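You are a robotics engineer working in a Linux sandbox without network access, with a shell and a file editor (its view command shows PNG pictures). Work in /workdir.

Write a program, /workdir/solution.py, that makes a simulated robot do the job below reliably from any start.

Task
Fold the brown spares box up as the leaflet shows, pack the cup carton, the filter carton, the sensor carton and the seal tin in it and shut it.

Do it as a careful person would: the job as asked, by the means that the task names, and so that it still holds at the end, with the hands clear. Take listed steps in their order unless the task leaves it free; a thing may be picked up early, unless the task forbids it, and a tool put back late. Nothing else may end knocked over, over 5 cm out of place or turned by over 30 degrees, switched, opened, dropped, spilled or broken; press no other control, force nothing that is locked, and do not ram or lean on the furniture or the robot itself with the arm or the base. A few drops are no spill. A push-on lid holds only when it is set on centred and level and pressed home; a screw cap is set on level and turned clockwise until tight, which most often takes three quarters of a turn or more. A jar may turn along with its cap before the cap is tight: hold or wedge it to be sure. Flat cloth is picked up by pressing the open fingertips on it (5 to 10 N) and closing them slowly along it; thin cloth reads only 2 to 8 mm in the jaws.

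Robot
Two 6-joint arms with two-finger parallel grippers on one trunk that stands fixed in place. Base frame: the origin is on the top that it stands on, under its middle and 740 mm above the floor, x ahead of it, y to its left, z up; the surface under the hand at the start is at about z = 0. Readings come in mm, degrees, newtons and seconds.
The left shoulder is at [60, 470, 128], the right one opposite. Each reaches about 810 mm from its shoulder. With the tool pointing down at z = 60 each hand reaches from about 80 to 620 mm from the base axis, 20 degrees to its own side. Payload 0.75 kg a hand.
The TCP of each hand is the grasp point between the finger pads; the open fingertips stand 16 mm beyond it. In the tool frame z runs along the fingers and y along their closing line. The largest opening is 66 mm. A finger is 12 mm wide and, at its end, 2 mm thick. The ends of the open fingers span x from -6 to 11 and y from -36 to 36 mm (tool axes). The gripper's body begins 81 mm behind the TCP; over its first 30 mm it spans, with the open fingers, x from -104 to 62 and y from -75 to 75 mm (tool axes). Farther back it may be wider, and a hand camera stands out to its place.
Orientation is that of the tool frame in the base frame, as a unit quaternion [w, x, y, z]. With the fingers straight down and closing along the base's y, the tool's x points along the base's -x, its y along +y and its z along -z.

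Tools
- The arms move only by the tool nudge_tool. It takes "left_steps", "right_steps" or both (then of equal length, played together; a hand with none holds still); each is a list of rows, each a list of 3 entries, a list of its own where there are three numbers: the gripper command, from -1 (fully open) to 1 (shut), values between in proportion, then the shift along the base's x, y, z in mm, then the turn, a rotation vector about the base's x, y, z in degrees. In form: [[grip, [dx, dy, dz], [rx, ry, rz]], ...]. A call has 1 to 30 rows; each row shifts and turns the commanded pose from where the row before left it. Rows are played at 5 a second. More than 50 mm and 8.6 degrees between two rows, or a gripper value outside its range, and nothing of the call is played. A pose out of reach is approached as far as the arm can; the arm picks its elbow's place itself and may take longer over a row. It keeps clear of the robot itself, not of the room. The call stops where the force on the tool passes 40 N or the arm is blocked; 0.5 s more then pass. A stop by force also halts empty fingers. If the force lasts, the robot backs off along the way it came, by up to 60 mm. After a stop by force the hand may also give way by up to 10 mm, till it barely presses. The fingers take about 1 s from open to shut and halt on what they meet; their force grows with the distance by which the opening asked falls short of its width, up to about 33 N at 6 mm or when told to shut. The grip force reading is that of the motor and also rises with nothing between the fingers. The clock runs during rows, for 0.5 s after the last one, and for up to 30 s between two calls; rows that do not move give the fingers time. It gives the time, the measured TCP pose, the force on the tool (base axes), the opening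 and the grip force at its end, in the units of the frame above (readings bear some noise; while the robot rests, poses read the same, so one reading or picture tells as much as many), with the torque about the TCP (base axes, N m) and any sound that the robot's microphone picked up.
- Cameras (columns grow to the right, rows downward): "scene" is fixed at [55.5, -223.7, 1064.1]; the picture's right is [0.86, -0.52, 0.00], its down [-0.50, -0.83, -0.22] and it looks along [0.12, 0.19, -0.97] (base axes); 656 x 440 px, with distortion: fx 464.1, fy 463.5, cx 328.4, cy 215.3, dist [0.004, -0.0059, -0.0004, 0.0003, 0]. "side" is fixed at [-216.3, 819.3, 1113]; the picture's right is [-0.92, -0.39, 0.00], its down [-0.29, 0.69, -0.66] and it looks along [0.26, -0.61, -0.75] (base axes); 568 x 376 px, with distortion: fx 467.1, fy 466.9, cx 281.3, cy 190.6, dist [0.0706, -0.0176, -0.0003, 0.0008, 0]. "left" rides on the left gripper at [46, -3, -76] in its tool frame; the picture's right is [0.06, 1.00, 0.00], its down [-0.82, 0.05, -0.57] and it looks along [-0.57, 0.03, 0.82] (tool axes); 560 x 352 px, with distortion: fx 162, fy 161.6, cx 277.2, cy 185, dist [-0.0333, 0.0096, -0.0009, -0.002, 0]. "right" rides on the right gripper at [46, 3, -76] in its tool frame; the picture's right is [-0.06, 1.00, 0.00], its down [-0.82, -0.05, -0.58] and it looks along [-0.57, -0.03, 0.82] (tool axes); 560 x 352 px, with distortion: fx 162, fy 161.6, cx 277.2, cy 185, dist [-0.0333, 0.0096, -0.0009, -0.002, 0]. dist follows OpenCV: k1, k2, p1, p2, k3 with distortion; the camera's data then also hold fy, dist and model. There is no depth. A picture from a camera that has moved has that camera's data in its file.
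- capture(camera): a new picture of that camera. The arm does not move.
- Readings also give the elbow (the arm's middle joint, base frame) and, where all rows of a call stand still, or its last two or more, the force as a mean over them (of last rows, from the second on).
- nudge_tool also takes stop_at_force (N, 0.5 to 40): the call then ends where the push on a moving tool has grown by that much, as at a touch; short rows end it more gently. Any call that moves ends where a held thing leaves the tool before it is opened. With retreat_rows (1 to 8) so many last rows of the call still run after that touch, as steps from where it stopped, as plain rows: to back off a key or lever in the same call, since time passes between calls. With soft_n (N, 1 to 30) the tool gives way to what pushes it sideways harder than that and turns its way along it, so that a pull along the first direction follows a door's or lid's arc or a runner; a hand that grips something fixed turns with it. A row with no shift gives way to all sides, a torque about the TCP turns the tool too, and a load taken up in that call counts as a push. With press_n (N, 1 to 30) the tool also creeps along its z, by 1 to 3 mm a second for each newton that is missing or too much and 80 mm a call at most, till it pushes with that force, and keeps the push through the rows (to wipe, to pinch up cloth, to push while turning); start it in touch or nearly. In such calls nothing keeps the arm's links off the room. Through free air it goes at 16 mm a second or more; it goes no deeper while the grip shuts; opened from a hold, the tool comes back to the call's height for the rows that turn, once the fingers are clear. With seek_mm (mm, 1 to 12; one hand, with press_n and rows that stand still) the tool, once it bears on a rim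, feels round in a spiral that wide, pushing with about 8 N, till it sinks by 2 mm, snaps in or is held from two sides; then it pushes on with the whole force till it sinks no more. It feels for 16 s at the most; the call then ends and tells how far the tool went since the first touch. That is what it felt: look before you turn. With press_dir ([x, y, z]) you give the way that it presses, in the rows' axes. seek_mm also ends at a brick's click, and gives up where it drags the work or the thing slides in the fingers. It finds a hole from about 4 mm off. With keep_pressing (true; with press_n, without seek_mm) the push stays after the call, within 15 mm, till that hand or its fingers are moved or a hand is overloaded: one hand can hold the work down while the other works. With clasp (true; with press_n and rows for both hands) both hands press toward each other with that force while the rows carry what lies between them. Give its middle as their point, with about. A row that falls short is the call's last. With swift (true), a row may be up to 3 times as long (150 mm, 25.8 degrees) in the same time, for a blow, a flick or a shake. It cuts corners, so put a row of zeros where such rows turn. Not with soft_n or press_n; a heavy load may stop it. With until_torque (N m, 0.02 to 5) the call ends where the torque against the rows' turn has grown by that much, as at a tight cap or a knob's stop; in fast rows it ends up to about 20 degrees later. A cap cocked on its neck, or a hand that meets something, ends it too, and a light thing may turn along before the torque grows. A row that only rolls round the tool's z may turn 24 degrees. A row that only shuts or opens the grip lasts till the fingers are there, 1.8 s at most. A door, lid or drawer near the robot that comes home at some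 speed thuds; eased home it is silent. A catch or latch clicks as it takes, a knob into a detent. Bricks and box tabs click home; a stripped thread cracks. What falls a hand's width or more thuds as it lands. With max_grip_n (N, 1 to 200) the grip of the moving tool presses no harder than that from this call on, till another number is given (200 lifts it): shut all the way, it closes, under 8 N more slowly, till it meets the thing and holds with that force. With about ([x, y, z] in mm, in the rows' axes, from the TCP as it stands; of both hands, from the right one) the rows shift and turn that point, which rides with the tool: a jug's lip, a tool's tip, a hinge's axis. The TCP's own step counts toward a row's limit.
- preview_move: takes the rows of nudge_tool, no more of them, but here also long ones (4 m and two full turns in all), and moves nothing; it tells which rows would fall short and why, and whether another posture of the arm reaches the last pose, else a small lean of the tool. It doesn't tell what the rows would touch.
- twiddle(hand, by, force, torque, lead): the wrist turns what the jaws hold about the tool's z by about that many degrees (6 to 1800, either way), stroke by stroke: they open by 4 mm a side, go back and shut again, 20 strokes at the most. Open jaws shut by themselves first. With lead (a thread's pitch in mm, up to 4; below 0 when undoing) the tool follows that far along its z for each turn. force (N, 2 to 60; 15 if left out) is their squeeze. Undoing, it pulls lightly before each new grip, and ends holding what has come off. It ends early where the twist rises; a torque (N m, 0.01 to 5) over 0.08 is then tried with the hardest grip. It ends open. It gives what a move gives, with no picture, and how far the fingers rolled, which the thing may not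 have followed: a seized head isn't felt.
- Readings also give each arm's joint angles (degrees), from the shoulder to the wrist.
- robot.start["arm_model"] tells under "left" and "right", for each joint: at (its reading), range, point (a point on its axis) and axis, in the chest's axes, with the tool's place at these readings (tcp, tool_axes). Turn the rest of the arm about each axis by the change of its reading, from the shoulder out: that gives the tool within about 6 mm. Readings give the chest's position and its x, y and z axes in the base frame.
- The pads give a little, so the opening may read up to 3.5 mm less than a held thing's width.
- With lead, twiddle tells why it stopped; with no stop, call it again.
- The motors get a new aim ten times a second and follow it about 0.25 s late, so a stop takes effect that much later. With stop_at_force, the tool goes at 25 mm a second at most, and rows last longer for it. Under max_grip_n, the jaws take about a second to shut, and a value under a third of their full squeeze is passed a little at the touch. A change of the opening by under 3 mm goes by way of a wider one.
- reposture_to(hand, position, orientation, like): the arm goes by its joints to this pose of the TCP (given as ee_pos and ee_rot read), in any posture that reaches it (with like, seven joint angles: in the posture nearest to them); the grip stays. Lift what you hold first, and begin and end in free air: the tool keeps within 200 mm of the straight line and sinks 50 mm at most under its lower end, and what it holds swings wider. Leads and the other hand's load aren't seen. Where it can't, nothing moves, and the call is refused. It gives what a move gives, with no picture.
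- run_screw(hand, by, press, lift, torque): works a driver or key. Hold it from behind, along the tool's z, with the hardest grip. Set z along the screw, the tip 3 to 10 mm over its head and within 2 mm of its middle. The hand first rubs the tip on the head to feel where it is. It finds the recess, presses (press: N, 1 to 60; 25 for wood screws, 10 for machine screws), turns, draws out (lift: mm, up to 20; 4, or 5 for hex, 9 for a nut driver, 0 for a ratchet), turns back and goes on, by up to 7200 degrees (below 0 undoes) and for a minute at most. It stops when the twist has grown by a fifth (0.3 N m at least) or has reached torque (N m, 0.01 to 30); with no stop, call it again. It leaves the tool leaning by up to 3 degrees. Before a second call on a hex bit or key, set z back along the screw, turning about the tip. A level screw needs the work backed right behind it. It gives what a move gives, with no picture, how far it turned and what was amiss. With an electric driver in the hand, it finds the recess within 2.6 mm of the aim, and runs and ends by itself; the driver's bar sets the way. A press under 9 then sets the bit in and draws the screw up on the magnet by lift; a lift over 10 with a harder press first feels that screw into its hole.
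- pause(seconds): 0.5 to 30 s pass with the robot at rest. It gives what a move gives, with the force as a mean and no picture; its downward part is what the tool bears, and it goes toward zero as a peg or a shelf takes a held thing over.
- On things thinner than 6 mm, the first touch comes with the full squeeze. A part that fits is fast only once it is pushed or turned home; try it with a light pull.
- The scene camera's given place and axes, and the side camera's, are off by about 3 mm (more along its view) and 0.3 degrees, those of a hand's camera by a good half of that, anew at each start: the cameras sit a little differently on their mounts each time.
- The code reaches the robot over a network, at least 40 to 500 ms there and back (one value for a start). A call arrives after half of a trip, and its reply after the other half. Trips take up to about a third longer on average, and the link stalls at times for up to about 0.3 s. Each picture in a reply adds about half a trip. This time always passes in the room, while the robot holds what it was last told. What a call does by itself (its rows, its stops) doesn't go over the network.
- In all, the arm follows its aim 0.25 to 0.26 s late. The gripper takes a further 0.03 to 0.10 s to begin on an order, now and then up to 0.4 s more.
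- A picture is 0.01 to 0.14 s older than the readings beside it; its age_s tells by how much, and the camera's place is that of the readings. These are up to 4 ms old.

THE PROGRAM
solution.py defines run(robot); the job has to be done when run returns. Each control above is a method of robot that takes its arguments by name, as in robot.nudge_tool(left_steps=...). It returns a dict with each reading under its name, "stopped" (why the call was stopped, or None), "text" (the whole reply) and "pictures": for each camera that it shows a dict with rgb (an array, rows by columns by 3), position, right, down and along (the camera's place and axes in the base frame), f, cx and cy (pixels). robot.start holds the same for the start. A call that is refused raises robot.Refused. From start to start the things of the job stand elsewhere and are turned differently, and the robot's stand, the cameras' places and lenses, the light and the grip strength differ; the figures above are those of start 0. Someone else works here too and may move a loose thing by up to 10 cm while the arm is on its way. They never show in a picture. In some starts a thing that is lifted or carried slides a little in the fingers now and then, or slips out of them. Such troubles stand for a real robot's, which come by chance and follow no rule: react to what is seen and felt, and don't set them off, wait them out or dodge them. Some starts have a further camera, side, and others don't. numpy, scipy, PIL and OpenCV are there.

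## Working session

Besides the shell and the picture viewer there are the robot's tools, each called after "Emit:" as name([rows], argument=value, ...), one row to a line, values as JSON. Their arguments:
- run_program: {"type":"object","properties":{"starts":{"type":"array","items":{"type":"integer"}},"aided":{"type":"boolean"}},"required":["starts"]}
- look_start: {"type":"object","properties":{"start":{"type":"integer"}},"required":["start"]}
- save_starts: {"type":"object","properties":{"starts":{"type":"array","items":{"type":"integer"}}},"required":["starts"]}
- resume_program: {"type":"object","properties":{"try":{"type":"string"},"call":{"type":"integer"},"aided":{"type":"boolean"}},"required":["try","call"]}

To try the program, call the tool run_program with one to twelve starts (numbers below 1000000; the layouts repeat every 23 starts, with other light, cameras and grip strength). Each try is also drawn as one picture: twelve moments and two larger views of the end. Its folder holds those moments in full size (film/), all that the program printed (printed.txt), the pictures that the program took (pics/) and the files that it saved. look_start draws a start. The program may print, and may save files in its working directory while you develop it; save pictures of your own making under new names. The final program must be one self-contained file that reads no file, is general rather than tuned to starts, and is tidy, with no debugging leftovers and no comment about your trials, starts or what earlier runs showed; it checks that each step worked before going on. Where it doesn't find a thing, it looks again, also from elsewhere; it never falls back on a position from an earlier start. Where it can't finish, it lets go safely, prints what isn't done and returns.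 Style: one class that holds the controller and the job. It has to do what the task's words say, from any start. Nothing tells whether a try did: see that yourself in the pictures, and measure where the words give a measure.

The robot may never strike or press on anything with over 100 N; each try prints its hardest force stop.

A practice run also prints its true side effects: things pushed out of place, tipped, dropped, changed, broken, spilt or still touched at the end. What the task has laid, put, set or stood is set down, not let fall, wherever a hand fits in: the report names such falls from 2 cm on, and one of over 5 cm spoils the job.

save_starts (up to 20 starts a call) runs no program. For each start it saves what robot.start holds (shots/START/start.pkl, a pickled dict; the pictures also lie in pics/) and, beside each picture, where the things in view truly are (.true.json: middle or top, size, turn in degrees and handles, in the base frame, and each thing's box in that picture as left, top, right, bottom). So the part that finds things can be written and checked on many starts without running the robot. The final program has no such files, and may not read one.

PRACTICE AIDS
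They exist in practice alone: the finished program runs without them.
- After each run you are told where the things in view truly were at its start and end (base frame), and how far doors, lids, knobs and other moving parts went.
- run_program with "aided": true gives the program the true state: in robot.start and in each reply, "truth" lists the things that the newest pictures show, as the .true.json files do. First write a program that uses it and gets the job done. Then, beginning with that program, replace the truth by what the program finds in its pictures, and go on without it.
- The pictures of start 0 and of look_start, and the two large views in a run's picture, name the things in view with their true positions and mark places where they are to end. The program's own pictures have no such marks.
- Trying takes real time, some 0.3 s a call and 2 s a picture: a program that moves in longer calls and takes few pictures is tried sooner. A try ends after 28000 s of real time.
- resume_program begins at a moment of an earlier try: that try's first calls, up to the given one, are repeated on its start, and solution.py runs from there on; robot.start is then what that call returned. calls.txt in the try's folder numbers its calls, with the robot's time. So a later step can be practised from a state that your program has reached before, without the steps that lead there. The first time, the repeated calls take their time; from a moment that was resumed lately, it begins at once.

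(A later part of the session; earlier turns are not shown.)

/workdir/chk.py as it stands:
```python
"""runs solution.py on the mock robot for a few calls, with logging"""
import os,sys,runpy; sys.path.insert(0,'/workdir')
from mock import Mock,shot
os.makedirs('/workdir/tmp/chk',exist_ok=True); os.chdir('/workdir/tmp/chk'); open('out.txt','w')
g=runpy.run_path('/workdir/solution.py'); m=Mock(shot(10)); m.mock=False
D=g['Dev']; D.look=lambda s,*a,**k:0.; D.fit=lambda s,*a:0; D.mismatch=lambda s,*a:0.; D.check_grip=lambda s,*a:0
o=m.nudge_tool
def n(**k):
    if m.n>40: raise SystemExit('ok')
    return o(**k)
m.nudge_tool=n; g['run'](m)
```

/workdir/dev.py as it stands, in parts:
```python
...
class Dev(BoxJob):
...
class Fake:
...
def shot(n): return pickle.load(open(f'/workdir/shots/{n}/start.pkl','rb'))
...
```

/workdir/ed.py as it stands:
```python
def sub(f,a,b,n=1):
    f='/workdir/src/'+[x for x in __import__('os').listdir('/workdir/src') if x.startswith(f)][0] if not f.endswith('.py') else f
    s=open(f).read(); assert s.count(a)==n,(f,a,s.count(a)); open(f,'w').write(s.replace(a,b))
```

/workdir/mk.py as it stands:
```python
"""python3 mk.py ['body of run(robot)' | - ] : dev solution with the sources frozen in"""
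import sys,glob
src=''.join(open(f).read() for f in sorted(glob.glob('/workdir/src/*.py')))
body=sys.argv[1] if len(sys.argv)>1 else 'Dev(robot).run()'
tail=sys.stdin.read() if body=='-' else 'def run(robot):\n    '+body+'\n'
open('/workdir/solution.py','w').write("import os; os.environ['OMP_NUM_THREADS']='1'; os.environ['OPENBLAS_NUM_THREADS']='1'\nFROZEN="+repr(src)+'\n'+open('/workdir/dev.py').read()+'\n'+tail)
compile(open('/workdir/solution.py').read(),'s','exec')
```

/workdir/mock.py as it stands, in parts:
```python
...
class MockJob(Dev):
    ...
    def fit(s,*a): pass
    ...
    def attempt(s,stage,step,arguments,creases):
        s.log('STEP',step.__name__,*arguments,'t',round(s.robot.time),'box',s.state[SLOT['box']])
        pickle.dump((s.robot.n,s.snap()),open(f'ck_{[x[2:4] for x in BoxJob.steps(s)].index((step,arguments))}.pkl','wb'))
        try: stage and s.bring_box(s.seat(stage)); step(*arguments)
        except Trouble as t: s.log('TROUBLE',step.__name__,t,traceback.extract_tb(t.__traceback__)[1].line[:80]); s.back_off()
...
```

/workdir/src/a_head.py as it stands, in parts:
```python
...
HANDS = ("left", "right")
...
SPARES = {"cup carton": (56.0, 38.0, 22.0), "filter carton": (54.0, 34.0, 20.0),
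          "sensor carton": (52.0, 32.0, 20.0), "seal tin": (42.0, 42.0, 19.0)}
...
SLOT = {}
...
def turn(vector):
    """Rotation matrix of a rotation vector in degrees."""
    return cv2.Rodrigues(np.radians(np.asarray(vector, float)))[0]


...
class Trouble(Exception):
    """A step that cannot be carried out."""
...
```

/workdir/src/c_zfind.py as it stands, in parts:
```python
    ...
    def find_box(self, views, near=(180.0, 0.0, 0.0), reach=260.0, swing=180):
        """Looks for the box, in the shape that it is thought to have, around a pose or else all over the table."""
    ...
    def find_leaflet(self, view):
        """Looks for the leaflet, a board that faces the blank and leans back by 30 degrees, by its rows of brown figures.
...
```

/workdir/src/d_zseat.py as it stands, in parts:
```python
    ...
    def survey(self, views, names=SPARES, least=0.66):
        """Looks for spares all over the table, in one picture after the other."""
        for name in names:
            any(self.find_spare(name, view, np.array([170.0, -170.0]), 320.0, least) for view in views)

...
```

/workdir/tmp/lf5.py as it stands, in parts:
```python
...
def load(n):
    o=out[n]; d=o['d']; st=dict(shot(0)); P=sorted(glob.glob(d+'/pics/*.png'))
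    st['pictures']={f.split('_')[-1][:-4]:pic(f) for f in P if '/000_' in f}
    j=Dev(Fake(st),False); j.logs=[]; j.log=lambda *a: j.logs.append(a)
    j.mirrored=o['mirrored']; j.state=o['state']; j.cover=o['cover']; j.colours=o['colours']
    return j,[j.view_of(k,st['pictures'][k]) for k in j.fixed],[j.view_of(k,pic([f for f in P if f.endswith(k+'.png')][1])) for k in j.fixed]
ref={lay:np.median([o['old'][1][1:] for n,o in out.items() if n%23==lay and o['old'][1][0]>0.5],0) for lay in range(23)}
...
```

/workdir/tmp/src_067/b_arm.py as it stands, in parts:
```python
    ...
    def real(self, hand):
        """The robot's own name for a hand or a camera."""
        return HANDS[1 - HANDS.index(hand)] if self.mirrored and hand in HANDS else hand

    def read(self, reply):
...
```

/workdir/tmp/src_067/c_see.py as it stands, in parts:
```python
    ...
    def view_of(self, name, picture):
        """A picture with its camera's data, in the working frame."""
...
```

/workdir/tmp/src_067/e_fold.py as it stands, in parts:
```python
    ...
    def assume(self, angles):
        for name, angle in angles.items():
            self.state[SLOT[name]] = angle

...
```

```bash
cd /workdir && cat > tmp/e.py <<'EOF'
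from ed import sub
sub('g_','''    def attempt(self, stage, step, arguments, creases):''','''    def attempt(self, what, stage, step, arguments, creases):''')
sub('g_','''                    raise Trouble(str(trouble)) from trouble
''','''                    raise Trouble(str(trouble)) from trouble
                print(f"Trying again to {what}: {trouble}.")
''')
sub('g_','''                self.attempt(*undone[0][1:])
''','''                self.attempt(*undone[0])
''')
EOF
python3 -c "import sys; sys.path.insert(0,'.'); exec(open('tmp/e.py').read())"; sed -n 60,86p dev.py | cut -c1-240; grep -n "attempt" mock.py chk.py mk.py
cat > tmp/fresh.py <<'EOF'
import sys; sys.path.insert(0,'/workdir/tmp')
from lf5 import *
for n in range(int(sys.argv[1]),int(sys.argv[2]),2):
    st=shot(n); j=Dev(Fake(st),False); j.logs=[]; j.log=lambda *a: j.logs.append(a); P=st['pictures']
    share,pose=j.find_box([j.view_of(k,P[k]) for k in j.fixed]); j.mirrored=bool(np.cos(np.radians(pose[2]))<0); j.read(st)
    views=[j.view_of(k,P[k]) for k in j.fixed]; share,pose=j.find_box(views); j.assume({'box':pose}); j.fit(views)
    T={}
    for f in glob.glob(f'shots/{n}/pics/*.true.json'):
        t=json.load(open(f)); T.update({x['name']:x for x in (t if isinstance(t,list) else t.get('things',t))})
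    m=np.array([1,-1 if j.mirrored else 1]); r=ref[n%23]
    def err(l):
        d=turn([0,0,r[2]])[:2,:2].T@(l[1:3]-r[:2]); return f"{l[0]:.2f} {d[0]:.0f} {d[1]:.0f} {(l[3]-r[2]+180)%360-180:.0f}"
    s=f"{n} box {share:.2f} {np.linalg.norm(j.state[SLOT['box']][:2]-m*T['brown spares box']['centre'][:2]):.0f}"
    for v in views: j.find_leaflet(v)
    s+=' | leaflet '+err(np.array([j.leaflet.share,*j.leaflet.foot[:2],j.leaflet.yaw])); kept=j.leaflet
    for h in HANDS:
        j.find_leaflet(j.view_of(h,P[j.real(h)])); s+=f' {h[0]}: '+err(np.array(j.logs[-1][1:],float))
    j.leaflet=kept; j.survey(views)
    s+=' | spares '+' '.join(f"{np.linalg.norm(j.spares[k].middle-m*T[k]['centre'][:2]):.0f}"+('' if j.spares[k].size==SPARES[k] else '!') if k in j.spares and k in T else '-' for k in SPARES)
    print(s,flush=True)
EOF
(python3 tmp/fresh.py 300 320 > tmp/f0.txt 2>&1 & python3 tmp/fresh.py 301 320 > tmp/f1.txt 2>&1; wait); cat tmp/f0.txt tmp/f1.txt
```

```text
    def errors(s):
        t=s.truth(); b=t.pop('box',None)
        return (f"dbox {s.state[SLOT['box']]-b[:3]} " if b else '')+' '.join(f'{short(k)} {s.angle(k):.0f}/{v:.0f}' for k,v in t.items() if abs(v-s.angle(k))>3.5)
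    def steps(s): return list(super().steps())[s.first:s.last_step]
    def attempt(s,stage,step,arguments,creases):
        i=[x[2:4] for x in BoxJob.steps(s)].index((step,arguments))
        pickle.dump((s.robot.n,s.snap()),open(f'ck_{i}.pkl','wb')); s.index=i
        s.log('STEP',i,step.__name__,*arguments,'t',round(s.robot.time),'box',s.state[SLOT['box']])
        super().attempt(stage,step,arguments,creases)
        t=s.truth()
        if creases and t: s.log('  done',' '.join(f'{short(k)} {s.angle(k):.0f}/{t.get(k,np.nan):.0f}' for k in creases))
    def look(s,*hands,doubtful=()):
        before={h:s.fingertip(h) for h in hands}; t0=time.process_time(); moved=super().look(*hands,doubtful=doubtful)
        s.log('  look',*[f'{h[0]} {s.fingertip(h)-before[h]}' for h in hands],f'moved {moved:.0f} cpu {time.process_time()-t0:.1f}',s.errors())
        return moved
    def resume(s,run,step,last=99):
        n,d=pickle.load(open(glob.glob(f'/workdir/runs/{run}*/ck_{step}.pkl')[0],'rb')); s.__dict__.update(d); s.robot.n=n; s.first=step; s.last_step=last; s.index=step-1
        open('first.txt','w').write(str(n)); s.begin=lambda:None; return s
    def load(s,run,call):
        e=entry(run,call); s.__dict__.update(e[3]); s.robot.n=call; open('first.txt','w').write(str(call))
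        if 'time_s' in e[2]: s.read(e[2])
        return s
    def run(s):
        try: super().run()
        except Exception: s.log('CRASH',traceback.format_exc()); print('crash')
        s.log('END t',round(s.robot.time),s.errors())
    def st(s,h,f=0,tag=''):
mock.py:51:    def attempt(s,stage,step,arguments,creases):
300 box 0.76 5 | leaflet 0.72 1 0 0 l: 0.48 -8 -6 0 r: 0.18 -9 0 -4 | spares 5 6 6 5
302 box 0.90 4 | leaflet 0.74 -1 -7 0 l: 0.42 -5 16 3 r: 0.22 7 -24 0 | spares 2 3 2 2
304 box 0.77 3 | leaflet 0.64 4 -8 -1 l: 0.09 -16 -500 -148 r: 0.09 -212 -397 130 | spares 4 3 3 3
306 box 0.83 5 | leaflet 0.61 4 2 -1 l: 0.08 168 -493 161 r: 0.09 -198 -245 131 | spares 6 7 7 6
308 box 0.86 7 | leaflet 0.62 9 12 -1 l: 0.44 -2 -16 5 r: 0.15 180 -56 -10 | spares 7 7 8 8
310 box 0.81 11 | leaflet 0.70 2 0 1 l: 0.20 2 -9 0 r: 0.14 53 65 -43 | spares 10 11 10 10
312 box 0.72 3 | leaflet 0.59 -2 -1 0 l: 0.38 17 -12 -1 r: 0.18 371 -57 1 | spares 2 3 3 3
314 box 0.74 4 | leaflet 0.67 6 1 -1 l: 0.11 23 -614 -130 r: 0.11 -171 -341 146 | spares 6 6 6 7
316 box 0.90 7 | leaflet 0.72 -5 -2 1 l: 0.27 8 -16 -2 r: 0.22 19 -5 -1 | spares 9 8 9 9
318 box 0.79 2 | leaflet 0.69 -2 -2 -1 l: 0.13 39 -398 -145 r: 0.10 -101 -351 143 | spares 4 5 4 4
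301 box 0.83 2 | leaflet 0.68 -3 -5 -1 l: 0.14 163 -524 -117 r: 0.13 -93 -384 156 | spares 4 3 4 5
303 box 0.79 2 | leaflet 0.57 0 -3 2 l: 0.45 0 -9 1 r: 0.25 64 -31 -3 | spares 3 4 4 3
305 box 0.89 5 | leaflet 0.73 1 1 0 l: 0.27 9 -6 0 r: 0.29 260 -29 -5 | spares 5 6 6 6
307 box 0.72 7 | leaflet 0.56 -1 -2 1 l: 0.38 5 -17 0 r: 0.19 185 -5 5 | spares 8 7 8 7
309 box 0.73 13 | leaflet 0.63 5 6 0 l: 0.44 -3 -23 1 r: 0.20 53 -1 -5 | spares 15 15 16 16
311 box 0.93 1 | leaflet 0.68 -4 -7 1 l: 0.35 1 -3 1 r: 0.21 -45 6 -1 | spares 4 3 4 4
313 box 0.90 7 | leaflet 0.71 3 3 0 l: 0.30 -9 3 3 r: 0.21 -16 2 -5 | spares 7 8 7 7
315 box 0.74 7 | leaflet 0.56 3 1 1 l: 0.50 6 -8 2 r: 0.16 267 40 -1 | spares 6 8 6 7
317 box 0.83 2 | leaflet 0.69 -3 -7 0 l: 0.39 -18 -28 -1 r: 0.32 33 -5 -1 | spares 2 2 2 1
319 box 0.77 7 | leaflet 0.74 -6 1 1 l: 0.40 3 -22 -2 r: 0.24 -19 5 -3 | spares 8 8 9 8
```

```bash
cd /workdir && sed -i 's/def attempt(s,stage,step,arguments,creases)/def attempt(s,what,stage,step,arguments,creases)/; s/super().attempt(stage,step,arguments,creases)/super().attempt(what,stage,step,arguments,creases)/' dev.py mock.py && sed -n 45,62p mock.py | cut -c1-200; (python3 mock.py 6 & python3 mock.py 5; wait); tail -n 2 tmp/mock/6/out.txt tmp/mock/5/out.txt | cut -c1-200; grep -c TROUBLE tmp/mock/6/out.txt tmp/mock/5/out.txt; rm -rf tmp/src_069; cp -r src tmp/src_069; python3 mk.py && python3 chk.py
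```

```text
        if name not in s.spares: a=[m for m,*_ in s.spares.values()]; s.spares[name]=Spare(np.mean(a,0),0.,SPARES[name])
        return True
    def fit(s,*a): pass
    def close_in(s,name,stops): s.move("right",stops[1:2],12.,True); return True
    def mismatch(s,v): return 0.
    def lock_front(s,c): s.clicks=2; super().lock_front(c)
    def attempt(s,what,stage,step,arguments,creases):
        s.log('STEP',step.__name__,*arguments,'t',round(s.robot.time),'box',s.state[SLOT['box']])
        pickle.dump((s.robot.n,s.snap()),open(f'ck_{[x[2:4] for x in BoxJob.steps(s)].index((step,arguments))}.pkl','wb'))
        try: stage and s.bring_box(s.seat(stage)); step(*arguments)
        except Trouble as t: s.log('TROUBLE',step.__name__,t,traceback.extract_tb(t.__traceback__)[1].line[:80]); s.back_off()
    def play(s,tracks,free=False,again=4,**k):
        n=max(len(t) for t in tracks.values()); worst=1e9; room=1e9
        for i in range(n):
            c=[(tracks[h][min(i,len(tracks[h])-1)][:2] if h in tracks else (s.goal.get(h,s.joints[h]),s.grip[h])) for h in HANDS]
            b=s.balls('left',*c[0]),s.balls('right',*c[1]); worst=min(worst,s.apart(*b)); room=min(room,*[s.off_room(x) for x,h in zip(b,HANDS) if h in tracks])
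        if worst<3 or room<3: s.log('CLOSE arms',round(worst),'room',round(room),list(tracks),where()[:3])
        o,Y=s.box_pose()
5 calls 394 time 1020 cpu 76
6 calls 404 time 1030 cpu 84
==> tmp/mock/6/out.txt <==
[400] CARD right {'flap': (1, [-21, 11, -28])} [('shut', 43), ('move', 4)]
[412] END t 1030 

==> tmp/mock/5/out.txt <==
[390] CARD right {'flap': (1, [-21, 11, -28])} [('shut', 43), ('move', 4)]
[402] END t 1020 
tmp/mock/6/out.txt:0
tmp/mock/5/out.txt:0
ok
```

Emit:
run_program(starts=[213,189,309,310,316,307,221,222,223,224,225,226], aided=true)

```text
start 213: the program ran to its end; ended at 1153 s after 548 calls; force stops 0; side effects: none; picture: runs/070_start213/film.png
truly, at the start (base frame, mm): brown spares box middle [151.0, 105.0, 2.0], turned 0.0 degrees; cup carton middle [161.0, -297.0, 15.0], turned -155.0 degrees; brown spares box inside top [151.0, 107.0, 3.0], turned 0.0 degrees; filter carton middle [80.0, -329.0, 14.0], turned -164.0 degrees; sensor carton middle [130.0, -218.0, 14.0], turned -162.0 degrees; seal tin middle [48.0, -248.0, 14.0], turned -159.0 degrees; brown spares box right front ear middle [272.0, 7.0, 2.0], turned to -0.0 degrees (shut 90.0, open 0.0); brown spares box right side middle [272.0, 105.0, 2.0], turned to 0.0 degrees (shut 90.0, open 0.0); brown spares box front wall middle [151.0, 9.0, 2.0], turned to -0.0 degrees (shut 90.0, open 0.0); brown spares box wall top middle [151.0, -18.0, 2.0], turned to -0.0 degrees (shut 90.0, open 0.0); brown spares box inner wall middle [151.0, -45.0, 2.0], turned to 0.0 degrees (shut 90.0, open 0.0); leaflet middle [473.0, 155.0, 133.0], turned -84.0 degrees; brown spares box right back ear middle [271.0, 200.0, 2.0], turned to 0.0 degrees (shut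 90.0, open 0.0); spares tray middle [105.0, -272.0, 6.0], turned -159.0 degrees; brown spares box back wall middle [151.0, 201.0, 2.0], turned to -0.0 degrees (shut 90.0, open 0.0); brown spares box left front ear middle [31.0, 7.0, 2.0], turned to -0.0 degrees (shut 90.0, open 0.0)
truly, at the end (base frame, mm): brown spares box middle [186.0, -4.0, 2.0], turned 4.0 degrees; brown spares box inside top [186.0, -3.0, 3.0], turned 4.0 degrees; leaflet middle [473.0, 155.0, 133.0], turned -84.0 degrees; spares tray middle [105.0, -272.0, 6.0], turned -159.0 degrees; brown spares box wall top middle [191.0, -73.0, 50.0], turned to 80.4 degrees (shut 90.0, open 0.0); brown spares box right back ear middle [250.0, 69.0, 25.0], turned to 89.5 degrees (shut 90.0, open 0.0); brown spares box front wall middle [191.0, -76.0, 26.0], turned to 89.5 degrees (shut 90.0, open 0.0); brown spares box inner wall middle [190.0, -69.0, 27.0], turned to 98.6 degrees (shut 90.0, open 0.0); brown spares box lid flap middle [190.0, -64.0, 29.0], turned to 86.5 degrees (shut 90.0, open 0.0); brown spares box back wall middle [181.0, 68.0, 26.0], turned to 87.4 degrees (shut 90.0, open 0.0)
truly, parts that move: brown spares box right front ear turns from 90 (shut) to 0 (open) degrees: -0 at the start, -13.8 to 137.1 on the way, 89.6 at the end; brown spares box right side turns from 90 (shut) to 0 (open) degrees: 0 at the start, 0 to 141.1 on the way, 90.8 at the end; brown spares box front wall turns from 90 (shut) to 0 (open) degrees: -0 at the start, -0.9 to 90.7 on the way, 89.5 at the end; brown spares box wall top turns from 90 (shut) to 0 (open) degrees: -0 at the start, -0.2 to 98.6 on the way, 80.4 at the end; brown spares box inner wall turns from 90 (shut) to 0 (open) degrees: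 0 at the start, 0 to 108 on the way, 98.6 at the end; brown spares box right back ear turns from 90 (shut) to 0 (open) degrees: 0 at the start, -13.8 to 138.9 on the way, 89.5 at the end; brown spares box back wall turns from 90 (shut) to 0 (open) degrees: -0 at the start, -1.2 to 90.5 on the way, 87.4 at the end; brown spares box left front ear turns from 90 (shut) to 0 (open) degrees: -0 at the start, -17.6 to 138.2 on the way, 89.6 at the end

start 189: the program ran to its end; ended at 1116 s after 502 calls; force stops 0; side effects: none; picture: runs/070_start189/film.png
truly, at the start (base frame, mm): brown spares box middle [174.0, -128.0, 2.0], turned 160.0 degrees; cup carton middle [253.0, 334.0, 15.0], turned -86.0 degrees; brown spares box inside top [173.0, -130.0, 3.0], turned 160.0 degrees; filter carton middle [254.0, 247.0, 14.0], turned -95.0 degrees; sensor carton middle [168.0, 334.0, 14.0], turned -93.0 degrees; seal tin middle [167.0, 247.0, 14.0], turned -90.0 degrees; brown spares box left lid wing middle [213.0, -343.0, 2.0], turned to 0.0 degrees (shut 90.0, open 0.0); brown spares box left back ear middle [255.0, -259.0, 2.0], turned to 0.0 degrees (shut 90.0, open 0.0); spares tray middle [210.0, 291.0, 6.0], turned -90.0 degrees; brown spares box left side middle [287.0, -169.0, 2.0], turned to 0.0 degrees (shut 90.0, open 0.0); brown spares box lid flap middle [81.0, -384.0, 2.0], turned to 0.0 degrees (shut 90.0, open 0.0); brown spares box lid middle [110.0, -303.0, 2.0], turned to 0.0 degrees (shut 90.0, open 0.0); brown spares box back wall middle [141.0, -218.0, 2.0], turned to -0.0 degrees (shut 90.0, open 0.0); brown spares box left front ear middle [320.0, -77.0, 2.0], turned to -0.0 degrees (shut 90.0, open 0.0)
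truly, at the end (base frame, mm): brown spares box middle [192.0, 5.0, 2.0], turned 175.0 degrees; brown spares box inside top [192.0, 4.0, 3.0], turned 175.0 degrees; spares tray middle [210.0, 291.0, 6.0], turned -90.0 degrees; brown spares box left back ear middle [256.0, -69.0, 26.0], turned to 89.4 degrees (shut 90.0, open 0.0); brown spares box wall top middle [198.0, 74.0, 50.0], turned to 80.9 degrees (shut 90.0, open 0.0); brown spares box front wall middle [198.0, 77.0, 26.0], turned to 89.5 degrees (shut 90.0, open 0.0); brown spares box inner wall middle [197.0, 70.0, 27.0], turned to 98.2 degrees (shut 90.0, open 0.0); brown spares box lid flap middle [197.0, 65.0, 27.0], turned to 85.8 degrees (shut 90.0, open 0.0); brown spares box back wall middle [186.0, -67.0, 26.0], turned to 87.5 degrees (shut 90.0, open 0.0); brown spares box left lid wing middle [281.0, -6.0, 30.0], turned to 97.0 degrees (shut 90.0, open 0.0)
truly, parts that move: brown spares box left lid wing turns from 90 (shut) to 0 (open) degrees: 0 at the start, 0 to 166.1 on the way, 97 at the end; brown spares box left back ear turns from 90 (shut) to 0 (open) degrees: 0 at the start, -19.3 to 138 on the way, 89.4 at the end; brown spares box left side turns from 90 (shut) to 0 (open) degrees: 0 at the start, -0.2 to 143 on the way, 89.7 at the end; brown spares box lid flap turns from 90 (shut) to 0 (open) degrees: 0 at the start, -30.9 to 123.4 on the way, 85.8 at the end; brown spares box lid turns from 90 (shut) to 0 (open) degrees: 0 at the start, -0.3 to 93.9 on the way, 93.9 at the end; brown spares box back wall turns from 90 (shut) to 0 (open) degrees: -0 at the start, -3.3 to 90.6 on the way, 87.5 at the end; brown spares box left front ear turns from 90 (shut) to 0 (open) degrees: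 -0 at the start, -19.3 to 137.3 on the way, 89.6 at the end; brown spares box right back ear turns from 90 (shut) to 0 (open) degrees: 0 at the start, -26.1 to 137.8 on the way, 89.4 at the end

start 309: the program ran to its end; ended at 1133 s after 543 calls; force stops 0; side effects: none; picture: runs/070_start309/film.png
truly, at the start (base frame, mm): brown spares box middle [216.0, 93.0, 2.0], turned 1.0 degrees; cup carton middle [227.0, -287.0, 15.0], turned 140.0 degrees; brown spares box inside top [216.0, 95.0, 3.0], turned 1.0 degrees; filter carton middle [164.0, -227.0, 14.0], turned 131.0 degrees; sensor carton middle [286.0, -226.0, 14.0], turned 133.0 degrees; seal tin middle [224.0, -165.0, 14.0], turned 136.0 degrees; brown spares box right front ear middle [338.0, -2.0, 2.0], turned to -0.0 degrees (shut 90.0, open 0.0); brown spares box front wall middle [218.0, -3.0, 2.0], turned to -0.0 degrees (shut 90.0, open 0.0); brown spares box wall top middle [218.0, -30.0, 2.0], turned to -0.0 degrees (shut 90.0, open 0.0); brown spares box inner wall middle [219.0, -57.0, 2.0], turned to 0.0 degrees (shut 90.0, open 0.0); brown spares box right side middle [336.0, 96.0, 2.0], turned to 0.0 degrees (shut 90.0, open 0.0); leaflet middle [492.0, 107.0, 133.0], turned -85.0 degrees; brown spares box left front ear middle [97.0, -7.0, 2.0], turned to -0.0 degrees (shut 90.0, open 0.0); brown spares box right back ear middle [334.0, 191.0, 2.0], turned to 0.0 degrees (shut 90.0, open 0.0); brown spares box back wall middle [214.0, 189.0, 2.0], turned to -0.0 degrees (shut 90.0, open 0.0); brown spares box left side middle [95.0, 91.0, 2.0], turned to 0.0 degrees (shut 90.0, open 0.0)
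truly, at the end (base frame, mm): brown spares box inside top [183.0, -6.0, 3.0], turned 2.0 degrees; leaflet middle [492.0, 107.0, 133.0], turned -85.0 degrees; spares tray middle [226.0, -226.0, 6.0], turned 136.0 degrees; brown spares box wall top middle [186.0, -76.0, 50.0], turned to 81.1 degrees (shut 90.0, open 0.0); brown spares box front wall middle [186.0, -79.0, 26.0], turned to 89.5 degrees (shut 90.0, open 0.0); brown spares box inner wall middle [186.0, -72.0, 27.0], turned to 97.9 degrees (shut 90.0, open 0.0); brown spares box lid flap middle [186.0, -68.0, 26.0], turned to 85.6 degrees (shut 90.0, open 0.0); brown spares box back wall middle [180.0, 65.0, 26.0], turned to 87.5 degrees (shut 90.0, open 0.0)
truly, parts that move: brown spares box right front ear turns from 90 (shut) to 0 (open) degrees: -0 at the start, -25.1 to 136.7 on the way, 89.6 at the end; brown spares box front wall turns from 90 (shut) to 0 (open) degrees: -0 at the start, -0.9 to 90.7 on the way, 89.5 at the end; brown spares box wall top turns from 90 (shut) to 0 (open) degrees: -0 at the start, -0.1 to 98.8 on the way, 81.1 at the end; brown spares box inner wall turns from 90 (shut) to 0 (open) degrees: 0 at the start, 0 to 109.2 on the way, 97.9 at the end; brown spares box right side turns from 90 (shut) to 0 (open) degrees: 0 at the start, 0 to 145.3 on the way, 90.2 at the end; brown spares box left front ear turns from 90 (shut) to 0 (open) degrees: -0 at the start, -13.4 to 137.5 on the way, 89.9 at the end; brown spares box right back ear turns from 90 (shut) to 0 (open) degrees: 0 at the start, -25.1 to 137.9 on the way, 90 at the end; brown spares box back wall turns from 90 (shut) to 0 (open) degrees: -0 at the start, -1.5 to 90.6 on the way, 87.5 at the end

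start 310: the program ran to its end; ended at 1167 s after 547 calls; force stops 0; side effects: none; picture: runs/070_start310/film.png
truly, at the start (base frame, mm): brown spares box middle [196.0, 145.0, 2.0], turned -2.0 degrees; cup carton middle [71.0, -310.0, 15.0], turned 122.0 degrees; brown spares box inside top [196.0, 146.0, 3.0], turned -2.0 degrees; filter carton middle [29.0, -234.0, 14.0], turned 113.0 degrees; sensor carton middle [146.0, -270.0, 14.0], turned 115.0 degrees; seal tin middle [106.0, -193.0, 14.0], turned 118.0 degrees; brown spares box right lid wing middle [312.0, 330.0, 2.0], turned to 0.0 degrees (shut 90.0, open 0.0); brown spares box lid flap middle [204.0, 417.0, 2.0], turned to 0.0 degrees (shut 90.0, open 0.0); brown spares box lid middle [202.0, 331.0, 2.0], turned to 0.0 degrees (shut 90.0, open 0.0); brown spares box right back ear middle [319.0, 236.0, 2.0], turned to 0.0 degrees (shut 90.0, open 0.0); brown spares box back wall middle [199.0, 240.0, 2.0], turned to -0.0 degrees (shut 90.0, open 0.0); leaflet middle [469.0, 114.0, 133.0], turned -85.0 degrees; brown spares box left lid wing middle [92.0, 337.0, 2.0], turned to 0.0 degrees (shut 90.0, open 0.0); brown spares box right side middle [317.0, 141.0, 2.0], turned to 0.0 degrees (shut 90.0, open 0.0); spares tray middle [89.0, -252.0, 6.0], turned 118.0 degrees
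truly, at the end (base frame, mm): brown spares box inside top [189.0, -5.0, 3.0], turned 2.0 degrees; leaflet middle [469.0, 114.0, 133.0], turned -85.0 degrees; brown spares box wall top middle [191.0, -76.0, 50.0], turned to 82.5 degrees (shut 90.0, open 0.0); spares tray middle [92.0, -249.0, 6.0], turned 119.0 degrees; brown spares box front wall middle [192.0, -79.0, 26.0], turned to 89.4 degrees (shut 90.0, open 0.0); brown spares box inner wall middle [191.0, -72.0, 27.0], turned to 96.6 degrees (shut 90.0, open 0.0); brown spares box back wall middle [186.0, 66.0, 26.0], turned to 87.5 degrees (shut 90.0, open 0.0); brown spares box lid flap middle [191.0, -67.0, 26.0], turned to 85.5 degrees (shut 90.0, open 0.0)
truly, parts that move: brown spares box right lid wing turns from 90 (shut) to 0 (open) degrees: 0 at the start, -0.1 to 163.6 on the way, 94.6 at the end; brown spares box lid flap turns from 90 (shut) to 0 (open) degrees: 0 at the start, -22.8 to 123.3 on the way, 85.5 at the end; brown spares box lid turns from 90 (shut) to 0 (open) degrees: 0 at the start, -0.2 to 94.2 on the way, 94.2 at the end; brown spares box right back ear turns from 90 (shut) to 0 (open) degrees: 0 at the start, -21.3 to 136.4 on the way, 89.4 at the end; brown spares box back wall turns from 90 (shut) to 0 (open) degrees: -0 at the start, -1.2 to 90.5 on the way, 87.5 at the end; brown spares box left lid wing turns from 90 (shut) to 0 (open) degrees: 0 at the start, 0 to 165.7 on the way, 96.4 at the end; brown spares box right side turns from 90 (shut) to 0 (open) degrees: 0 at the start, 0 to 143.8 on the way, 89.6 at the end; brown spares box right front ear turns from 90 (shut) to 0 (open) degrees: -0 at the start, -21.3 to 137.8 on the way, 89.6 at the end

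start 316: the program ran to its end; ended at 1154 s after 582 calls; force stops 0; side effects: none; picture: runs/070_start316/film.png
truly, at the start (base frame, mm): brown spares box middle [198.0, 61.0, 2.0], turned -3.0 degrees; cup carton middle [175.0, -285.0, 15.0], turned 80.0 degrees; brown spares box inside top [199.0, 63.0, 3.0], turned -3.0 degrees; filter carton middle [196.0, -201.0, 14.0], turned 71.0 degrees; sensor carton middle [258.0, -306.0, 14.0], turned 73.0 degrees; seal tin middle [280.0, -222.0, 14.0], turned 76.0 degrees; brown spares box lid flap middle [214.0, 333.0, 2.0], turned to 0.0 degrees (shut 90.0, open 0.0); brown spares box right lid wing middle [319.0, 243.0, 2.0], turned to 0.0 degrees (shut 90.0, open 0.0); leaflet middle [464.0, 181.0, 133.0], turned -82.0 degrees; spares tray middle [228.0, -254.0, 6.0], turned 76.0 degrees; brown spares box lid middle [209.0, 247.0, 2.0], turned to 0.0 degrees (shut 90.0, open 0.0); brown spares box right back ear middle [324.0, 149.0, 2.0], turned to 0.0 degrees (shut 90.0, open 0.0); brown spares box left lid wing middle [100.0, 256.0, 2.0], turned to 0.0 degrees (shut 90.0, open 0.0); brown spares box back wall middle [204.0, 156.0, 2.0], turned to -0.0 degrees (shut 90.0, open 0.0)
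truly, at the end (base frame, mm): brown spares box middle [188.0, -9.0, 2.0], turned 4.0 degrees; brown spares box inside top [187.0, -7.0, 3.0], turned 4.0 degrees; leaflet middle [464.0, 181.0, 133.0], turned -82.0 degrees; spares tray middle [228.0, -254.0, 6.0], turned 76.0 degrees; brown spares box right back ear middle [253.0, 64.0, 26.0], turned to 89.4 degrees (shut 90.0, open 0.0); brown spares box wall top middle [192.0, -77.0, 50.0], turned to 80.2 degrees (shut 90.0, open 0.0); brown spares box front wall middle [192.0, -80.0, 26.0], turned to 89.5 degrees (shut 90.0, open 0.0); brown spares box inner wall middle [192.0, -73.0, 27.0], turned to 98.8 degrees (shut 90.0, open 0.0); brown spares box lid flap middle [192.0, -69.0, 30.0], turned to 87.0 degrees (shut 90.0, open 0.0); brown spares box back wall middle [183.0, 64.0, 26.0], turned to 87.4 degrees (shut 90.0, open 0.0)
truly, parts that move: brown spares box lid flap turns from 90 (shut) to 0 (open) degrees: 0 at the start, -20.4 to 130.6 on the way, 87 at the end; brown spares box right lid wing turns from 90 (shut) to 0 (open) degrees: 0 at the start, 0 to 172 on the way, 96.7 at the end; brown spares box lid turns from 90 (shut) to 0 (open) degrees: 0 at the start, -0.2 to 92.8 on the way, 92.7 at the end; brown spares box right back ear turns from 90 (shut) to 0 (open) degrees: 0 at the start, -17 to 136.7 on the way, 89.4 at the end; brown spares box left lid wing turns from 90 (shut) to 0 (open) degrees: 0 at the start, 0 to 166.2 on the way, 98.6 at the end; brown spares box back wall turns from 90 (shut) to 0 (open) degrees: -0 at the start, -1.1 to 90.5 on the way, 87.4 at the end; brown spares box right front ear turns from 90 (shut) to 0 (open) degrees: -0 at the start, -17 to 138.3 on the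 way, 89.6 at the end; brown spares box inner wall turns from 90 (shut) to 0 (open) degrees: 0 at the start, 0 to 109.3 on the way, 98.8 at the end

start 307: the program ran to its end; ended at 1143 s after 575 calls; force stops 0; side effects: none; picture: runs/070_start307/film.png
truly, at the start (base frame, mm): brown spares box middle [224.0, 94.0, 2.0], turned -9.0 degrees; cup carton middle [165.0, -276.0, 15.0], turned 93.0 degrees; brown spares box inside top [224.0, 95.0, 3.0], turned -9.0 degrees; filter carton middle [165.0, -189.0, 14.0], turned 84.0 degrees; sensor carton middle [250.0, -276.0, 14.0], turned 86.0 degrees; seal tin middle [252.0, -189.0, 14.0], turned 89.0 degrees; brown spares box right front ear middle [328.0, -22.0, 2.0], turned to -0.0 degrees (shut 90.0, open 0.0); brown spares box front wall middle [209.0, -1.0, 2.0], turned to -0.0 degrees (shut 90.0, open 0.0); brown spares box wall top middle [205.0, -28.0, 2.0], turned to -0.0 degrees (shut 90.0, open 0.0); brown spares box right side middle [343.0, 75.0, 2.0], turned to 0.0 degrees (shut 90.0, open 0.0); brown spares box inner wall middle [201.0, -55.0, 2.0], turned to 0.0 degrees (shut 90.0, open 0.0); leaflet middle [488.0, 87.0, 133.0], turned -91.0 degrees; brown spares box right back ear middle [358.0, 169.0, 2.0], turned to 0.0 degrees (shut 90.0, open 0.0); spares tray middle [209.0, -233.0, 6.0], turned 89.0 degrees; brown spares box back wall middle [239.0, 188.0, 2.0], turned to -0.0 degrees (shut 90.0, open 0.0); brown spares box left front ear middle [90.0, 16.0, 2.0], turned to -0.0 degrees (shut 90.0, open 0.0)
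truly, at the end (base frame, mm): brown spares box middle [188.0, -4.0, 2.0], turned 3.0 degrees; brown spares box inside top [188.0, -2.0, 3.0], turned 3.0 degrees; leaflet middle [488.0, 87.0, 133.0], turned -91.0 degrees; spares tray middle [209.0, -233.0, 6.0], turned 89.0 degrees; brown spares box wall top middle [191.0, -72.0, 50.0], turned to 84.1 degrees (shut 90.0, open 0.0); brown spares box front wall middle [191.0, -76.0, 26.0], turned to 89.4 degrees (shut 90.0, open 0.0); brown spares box inner wall middle [191.0, -68.0, 27.0], turned to 95.0 degrees (shut 90.0, open 0.0); brown spares box back wall middle [185.0, 69.0, 26.0], turned to 87.5 degrees (shut 90.0, open 0.0); brown spares box lid flap middle [191.0, -64.0, 24.0], turned to 84.9 degrees (shut 90.0, open 0.0)
truly, parts that move: brown spares box right front ear turns from 90 (shut) to 0 (open) degrees: -0 at the start, -25.7 to 137.1 on the way, 89.6 at the end; brown spares box front wall turns from 90 (shut) to 0 (open) degrees: -0 at the start, -0 to 90.7 on the way, 89.4 at the end; brown spares box wall top turns from 90 (shut) to 0 (open) degrees: -0 at the start, -0.2 to 97.8 on the way, 84.1 at the end; brown spares box right side turns from 90 (shut) to 0 (open) degrees: 0 at the start, 0 to 145.4 on the way, 89.7 at the end; brown spares box inner wall turns from 90 (shut) to 0 (open) degrees: 0 at the start, 0 to 108.8 on the way, 95 at the end; brown spares box right back ear turns from 90 (shut) to 0 (open) degrees: 0 at the start, -25.7 to 137.5 on the way, 89.4 at the end; brown spares box back wall turns from 90 (shut) to 0 (open) degrees: -0 at the start, -1.2 to 90.5 on the way, 87.5 at the end; brown spares box left front ear turns from 90 (shut) to 0 (open) degrees: -0 at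 the start, -19.7 to 134.9 on the way, 89.7 at the end

start 221: the program ran to its end; ended at 1065 s after 562 calls; force stops 0; side effects: none; picture: runs/070_start221/film.png
truly, at the start (base frame, mm): brown spares box middle [185.0, 80.0, 2.0], turned -10.0 degrees; cup carton middle [184.0, -250.0, 15.0], turned -166.0 degrees; brown spares box inside top [185.0, 82.0, 3.0], turned -10.0 degrees; filter carton middle [98.0, -265.0, 14.0], turned -175.0 degrees; sensor carton middle [169.0, -166.0, 14.0], turned -173.0 degrees; seal tin middle [83.0, -180.0, 14.0], turned -170.0 degrees; brown spares box right front ear middle [286.0, -37.0, 2.0], turned to -0.0 degrees (shut 90.0, open 0.0); brown spares box right side middle [304.0, 59.0, 2.0], turned to 0.0 degrees (shut 90.0, open 0.0); brown spares box front wall middle [168.0, -14.0, 2.0], turned to -0.0 degrees (shut 90.0, open 0.0); brown spares box wall top middle [163.0, -41.0, 2.0], turned to -0.0 degrees (shut 90.0, open 0.0); brown spares box inner wall middle [158.0, -67.0, 2.0], turned to 0.0 degrees (shut 90.0, open 0.0); brown spares box right back ear middle [321.0, 152.0, 2.0], turned to 0.0 degrees (shut 90.0, open 0.0); leaflet middle [491.0, 154.0, 133.0], turned -75.0 degrees; brown spares box back wall middle [202.0, 174.0, 2.0], turned to -0.0 degrees (shut 90.0, open 0.0); brown spares box left front ear middle [49.0, 6.0, 2.0], turned to -0.0 degrees (shut 90.0, open 0.0); brown spares box left side middle [66.0, 102.0, 2.0], turned to 0.0 degrees (shut 90.0, open 0.0)
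truly, at the end (base frame, mm): brown spares box middle [190.0, -9.0, 2.0], turned 4.0 degrees; brown spares box inside top [190.0, -7.0, 3.0], turned 4.0 degrees; leaflet middle [491.0, 154.0, 133.0], turned -75.0 degrees; spares tray middle [134.0, -215.0, 6.0], turned -170.0 degrees; brown spares box right back ear middle [255.0, 65.0, 26.0], turned to 89.4 degrees (shut 90.0, open 0.0); brown spares box wall top middle [195.0, -77.0, 50.0], turned to 84.6 degrees (shut 90.0, open 0.0); brown spares box front wall middle [196.0, -80.0, 26.0], turned to 89.4 degrees (shut 90.0, open 0.0); brown spares box inner wall middle [195.0, -73.0, 27.0], turned to 94.5 degrees (shut 90.0, open 0.0); brown spares box lid flap middle [195.0, -69.0, 29.0], turned to 86.7 degrees (shut 90.0, open 0.0); brown spares box back wall middle [185.0, 64.0, 26.0], turned to 87.4 degrees (shut 90.0, open 0.0)
truly, parts that move: brown spares box right front ear turns from 90 (shut) to 0 (open) degrees: -0 at the start, -25.2 to 136.7 on the way, 89.6 at the end; brown spares box right side turns from 90 (shut) to 0 (open) degrees: 0 at the start, -0.1 to 145.2 on the way, 89.5 at the end; brown spares box front wall turns from 90 (shut) to 0 (open) degrees: -0 at the start, -0.1 to 90.7 on the way, 89.4 at the end; brown spares box wall top turns from 90 (shut) to 0 (open) degrees: -0 at the start, -0.1 to 98.6 on the way, 84.6 at the end; brown spares box inner wall turns from 90 (shut) to 0 (open) degrees: 0 at the start, 0 to 108 on the way, 94.5 at the end; brown spares box right back ear turns from 90 (shut) to 0 (open) degrees: 0 at the start, -25.1 to 137.9 on the way, 89.4 at the end; brown spares box back wall turns from 90 (shut) to 0 (open) degrees: -0 at the start, -1.7 to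 90.6 on the way, 87.4 at the end; brown spares box left front ear turns from 90 (shut) to 0 (open) degrees: -0 at the start, -20.8 to 138.9 on the way, 89.7 at the end

start 222: the program ran to its end; ended at 1181 s after 523 calls; force stops 0; side effects: none; picture: runs/070_start222/film.png
truly, at the start (base frame, mm): brown spares box middle [172.0, -143.0, 2.0], turned 146.0 degrees; cup carton middle [268.0, 191.0, 15.0], turned -168.0 degrees; brown spares box inside top [171.0, -145.0, 3.0], turned 146.0 degrees; filter carton middle [182.0, 178.0, 14.0], turned -177.0 degrees; sensor carton middle [256.0, 275.0, 14.0], turned -175.0 degrees; seal tin middle [170.0, 264.0, 14.0], turned -172.0 degrees; brown spares box inner wall middle [257.0, -20.0, 2.0], turned to 0.0 degrees (shut 90.0, open 0.0); brown spares box wall top middle [241.0, -42.0, 2.0], turned to -0.0 degrees (shut 90.0, open 0.0); brown spares box front wall middle [226.0, -64.0, 2.0], turned to -0.0 degrees (shut 90.0, open 0.0); brown spares box left front ear middle [326.0, -131.0, 2.0], turned to -0.0 degrees (shut 90.0, open 0.0); brown spares box right front ear middle [127.0, 5.0, 2.0], turned to -0.0 degrees (shut 90.0, open 0.0); brown spares box left side middle [271.0, -212.0, 2.0], turned to 0.0 degrees (shut 90.0, open 0.0); brown spares box right side middle [72.0, -75.0, 2.0], turned to 0.0 degrees (shut 90.0, open 0.0); spares tray middle [219.0, 228.0, 6.0], turned -172.0 degrees; brown spares box back wall middle [118.0, -222.0, 2.0], turned to -0.0 degrees (shut 90.0, open 0.0); brown spares box left back ear middle [217.0, -290.0, 2.0], turned to 0.0 degrees (shut 90.0, open 0.0)
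truly, at the end (base frame, mm): brown spares box middle [208.0, 1.0, 2.0], turned -178.0 degrees; spares tray middle [219.0, 228.0, 6.0], turned -172.0 degrees; brown spares box wall top middle [206.0, 70.0, 50.0], turned to 86.4 degrees (shut 90.0, open 0.0); brown spares box back wall middle [211.0, -72.0, 26.0], turned to 87.4 degrees (shut 90.0, open 0.0); brown spares box front wall middle [206.0, 73.0, 26.0], turned to 89.4 degrees (shut 90.0, open 0.0); brown spares box inner wall middle [206.0, 66.0, 26.0], turned to 92.7 degrees (shut 90.0, open 0.0); brown spares box lid flap middle [206.0, 61.0, 29.0], turned to 86.8 degrees (shut 90.0, open 0.0)
truly, parts that move: brown spares box inner wall turns from 90 (shut) to 0 (open) degrees: 0 at the start, 0 to 109.4 on the way, 92.7 at the end; brown spares box wall top turns from 90 (shut) to 0 (open) degrees: -0 at the start, -0.1 to 98.9 on the way, 86.4 at the end; brown spares box front wall turns from 90 (shut) to 0 (open) degrees: -0 at the start, -0 to 90.8 on the way, 89.4 at the end; brown spares box left front ear turns from 90 (shut) to 0 (open) degrees: -0 at the start, -16.2 to 137 on the way, 89.6 at the end; brown spares box right front ear turns from 90 (shut) to 0 (open) degrees: -0 at the start, -19.4 to 137 on the way, 89.6 at the end; brown spares box left side turns from 90 (shut) to 0 (open) degrees: 0 at the start, -0.2 to 141.9 on the way, 90.1 at the end; brown spares box right side turns from 90 (shut) to 0 (open) degrees: 0 at the start, 0 to 143 on the way, 89.6 at the end; brown spares box back wall turns from 90 (shut) to 0 (open) degrees: -0 at the start, -1.1 to 90.6 on the way, 87.4 at the end

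start 223: the program ran to its end; ended at 1091 s after 546 calls; force stops 0; side effects: none; picture: runs/070_start223/film.png
truly, at the start (base frame, mm): brown spares box middle [210.0, 67.0, 2.0], turned 4.0 degrees; cup carton middle [157.0, -241.0, 15.0], turned 29.0 degrees; brown spares box inside top [210.0, 69.0, 3.0], turned 4.0 degrees; filter carton middle [235.0, -203.0, 14.0], turned 20.0 degrees; sensor carton middle [193.0, -318.0, 14.0], turned 22.0 degrees; seal tin middle [272.0, -282.0, 14.0], turned 25.0 degrees; brown spares box right lid wing middle [306.0, 263.0, 2.0], turned to 0.0 degrees (shut 90.0, open 0.0); spares tray middle [214.0, -262.0, 6.0], turned 25.0 degrees; brown spares box lid flap middle [191.0, 338.0, 2.0], turned to 0.0 degrees (shut 90.0, open 0.0); brown spares box lid middle [197.0, 253.0, 2.0], turned to 0.0 degrees (shut 90.0, open 0.0); brown spares box right back ear middle [323.0, 170.0, 2.0], turned to 0.0 degrees (shut 90.0, open 0.0); leaflet middle [492.0, 79.0, 133.0], turned -90.0 degrees
truly, at the end (base frame, mm): brown spares box middle [195.0, -15.0, 2.0], turned 3.0 degrees; brown spares box inside top [195.0, -13.0, 3.0], turned 3.0 degrees; spares tray middle [214.0, -262.0, 6.0], turned 25.0 degrees; leaflet middle [492.0, 79.0, 133.0], turned -90.0 degrees; brown spares box wall top middle [198.0, -83.0, 50.0], turned to 81.8 degrees (shut 90.0, open 0.0); brown spares box right back ear middle [261.0, 57.0, 26.0], turned to 89.4 degrees (shut 90.0, open 0.0); brown spares box front wall middle [198.0, -87.0, 26.0], turned to 89.5 degrees (shut 90.0, open 0.0); brown spares box inner wall middle [198.0, -80.0, 27.0], turned to 97.2 degrees (shut 90.0, open 0.0); brown spares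 box lid flap middle [198.0, -75.0, 30.0], turned to 86.9 degrees (shut 90.0, open 0.0); brown spares box right side middle [291.0, -10.0, 26.0], turned to 89.7 degrees (shut 90.0, open 0.0); brown spares box back wall middle [191.0, 58.0, 26.0], turned to 87.4 degrees (shut 90.0, open 0.0); brown spares box right lid wing middle [284.0, -6.0, 31.0], turned to 97.2 degrees (shut 90.0, open 0.0)
truly, parts that move: brown spares box right lid wing turns from 90 (shut) to 0 (open) degrees: 0 at the start, -0.8 to 166.3 on the way, 97.2 at the end; brown spares box lid flap turns from 90 (shut) to 0 (open) degrees: 0 at the start, -12.2 to 129.7 on the way, 86.9 at the end; brown spares box lid turns from 90 (shut) to 0 (open) degrees: 0 at the start, -0.2 to 93.6 on the way, 92.7 at the end; brown spares box right back ear turns from 90 (shut) to 0 (open) degrees: 0 at the start, -12.8 to 138.4 on the way, 89.4 at the end; brown spares box inner wall turns from 90 (shut) to 0 (open) degrees: 0 at the start, 0 to 100.5 on the way, 97.2 at the end; brown spares box right front ear turns from 90 (shut) to 0 (open) degrees: -0 at the start, -12.8 to 137.3 on the way, 89.6 at the end; brown spares box back wall turns from 90 (shut) to 0 (open) degrees: -0 at the start, -1.7 to 90.6 on the way, 87.4 at the end; brown spares box right side turns from 90 (shut) to 0 (open) degrees: 0 at the start, -0.1 to 140.7 on the way, 89.7 at the end

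start 224: the program ran to its end; ended at 1379 s after 570 calls; force stops 0; side effects: none; picture: runs/070_start224/film.png
truly, at the start (base frame, mm): brown spares box middle [199.0, 61.0, 2.0], turned -3.0 degrees; cup carton middle [175.0, -285.0, 15.0], turned 80.0 degrees; brown spares box inside top [199.0, 62.0, 3.0], turned -3.0 degrees; filter carton middle [196.0, -201.0, 14.0], turned 71.0 degrees; sensor carton middle [258.0, -306.0, 14.0], turned 73.0 degrees; seal tin middle [280.0, -222.0, 14.0], turned 76.0 degrees; spares tray middle [228.0, -254.0, 6.0], turned 76.0 degrees; brown spares box lid flap middle [215.0, 333.0, 2.0], turned to 0.0 degrees (shut 90.0, open 0.0); leaflet middle [464.0, 181.0, 133.0], turned -82.0 degrees; brown spares box right lid wing middle [320.0, 243.0, 2.0], turned to 0.0 degrees (shut 90.0, open 0.0); brown spares box lid middle [210.0, 247.0, 2.0], turned to 0.0 degrees (shut 90.0, open 0.0); brown spares box right back ear middle [324.0, 149.0, 2.0], turned to 0.0 degrees (shut 90.0, open 0.0)
truly, at the end (base frame, mm): brown spares box middle [185.0, -6.0, 2.0], turned 3.0 degrees; brown spares box inside top [185.0, -5.0, 3.0], turned 3.0 degrees; leaflet middle [464.0, 181.0, 133.0], turned -82.0 degrees; spares tray middle [228.0, -254.0, 6.0], turned 76.0 degrees; brown spares box right back ear middle [250.0, 66.0, 25.0], turned to 89.4 degrees (shut 90.0, open 0.0); brown spares box wall top middle [188.0, -75.0, 50.0], turned to 82.3 degrees (shut 90.0, open 0.0); brown spares box front wall middle [189.0, -78.0, 26.0], turned to 89.5 degrees (shut 90.0, open 0.0); brown spares box inner wall middle [188.0, -71.0, 27.0], turned to 96.8 degrees (shut 90.0, open 0.0); brown spares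 box lid flap middle [188.0, -66.0, 27.0], turned to 86.0 degrees (shut 90.0, open 0.0); brown spares box back wall middle [181.0, 66.0, 26.0], turned to 87.5 degrees (shut 90.0, open 0.0)
truly, parts that move: brown spares box lid flap turns from 90 (shut) to 0 (open) degrees: 0 at the start, -24.6 to 121.1 on the way, 86 at the end; brown spares box right lid wing turns from 90 (shut) to 0 (open) degrees: 0 at the start, -0.3 to 165.9 on the way, 99.2 at the end; brown spares box lid turns from 90 (shut) to 0 (open) degrees: 0 at the start, -0.2 to 93.7 on the way, 93.7 at the end; brown spares box right back ear turns from 90 (shut) to 0 (open) degrees: 0 at the start, -27.9 to 137.8 on the way, 89.4 at the end; brown spares box right front ear turns from 90 (shut) to 0 (open) degrees: -0 at the start, -27.9 to 137.6 on the way, 89.6 at the end; brown spares box inner wall turns from 90 (shut) to 0 (open) degrees: 0 at the start, 0 to 107.8 on the way, 96.8 at the end; brown spares box back wall turns from 90 (shut) to 0 (open) degrees: -0 at the start, -1.5 to 90.5 on the way, 87.5 at the end; brown spares box left lid wing turns from 90 (shut) to 0 (open) degrees: 0 at the start, 0 to 163.3 on the way, 95.7 at the end

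start 225: the program ran to its end; ended at 1045 s after 552 calls; force stops 0; side effects: none; picture: runs/070_start225/film.png
truly, at the start (base frame, mm): brown spares box middle [179.0, 113.0, 2.0], turned 17.0 degrees; cup carton middle [257.0, -282.0, 15.0], turned -168.0 degrees; brown spares box inside top [179.0, 115.0, 3.0], turned 17.0 degrees; filter carton middle [171.0, -295.0, 14.0], turned -177.0 degrees; sensor carton middle [246.0, -198.0, 14.0], turned -175.0 degrees; seal tin middle [160.0, -208.0, 14.0], turned -172.0 degrees; spares tray middle [209.0, -245.0, 6.0], turned -172.0 degrees; brown spares box right lid wing middle [228.0, 327.0, 2.0], turned to 0.0 degrees (shut 90.0, open 0.0); brown spares box right back ear middle [266.0, 240.0, 2.0], turned to 0.0 degrees (shut 90.0, open 0.0); leaflet middle [476.0, 113.0, 133.0], turned -99.0 degrees; brown spares box lid flap middle [99.0, 373.0, 2.0], turned to 0.0 degrees (shut 90.0, open 0.0); brown spares box lid middle [124.0, 291.0, 2.0], turned to 0.0 degrees (shut 90.0, open 0.0); brown spares box right side middle [295.0, 149.0, 2.0], turned to 0.0 degrees (shut 90.0, open 0.0); brown spares box back wall middle [151.0, 205.0, 2.0], turned to -0.0 degrees (shut 90.0, open 0.0)
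truly, at the end (base frame, mm): brown spares box middle [190.0, -10.0, 2.0], turned 3.0 degrees; brown spares box inside top [190.0, -9.0, 3.0], turned 3.0 degrees; leaflet middle [476.0, 113.0, 133.0], turned -99.0 degrees; spares tray middle [209.0, -245.0, 6.0], turned -172.0 degrees; brown spares box right back ear middle [255.0, 62.0, 26.0], turned to 89.4 degrees (shut 90.0, open 0.0); brown spares box wall top middle [194.0, -79.0, 50.0], turned to 81.0 degrees (shut 90.0, open 0.0); brown spares box front wall middle [194.0, -82.0, 26.0], turned to 89.5 degrees (shut 90.0, open 0.0); brown spares box inner wall middle [194.0, -75.0, 27.0], turned to 98.1 degrees (shut 90.0, open 0.0); brown spares box lid flap middle [194.0, -70.0, 28.0], turned to 86.2 degrees (shut 90.0, open 0.0); brown spares box back wall middle [186.0, 62.0, 26.0], turned to 87.4 degrees (shut 90.0, open 0.0); brown spares box right lid wing middle [280.0, 0.0, 30.0], turned to 95.3 degrees (shut 90.0, open 0.0)
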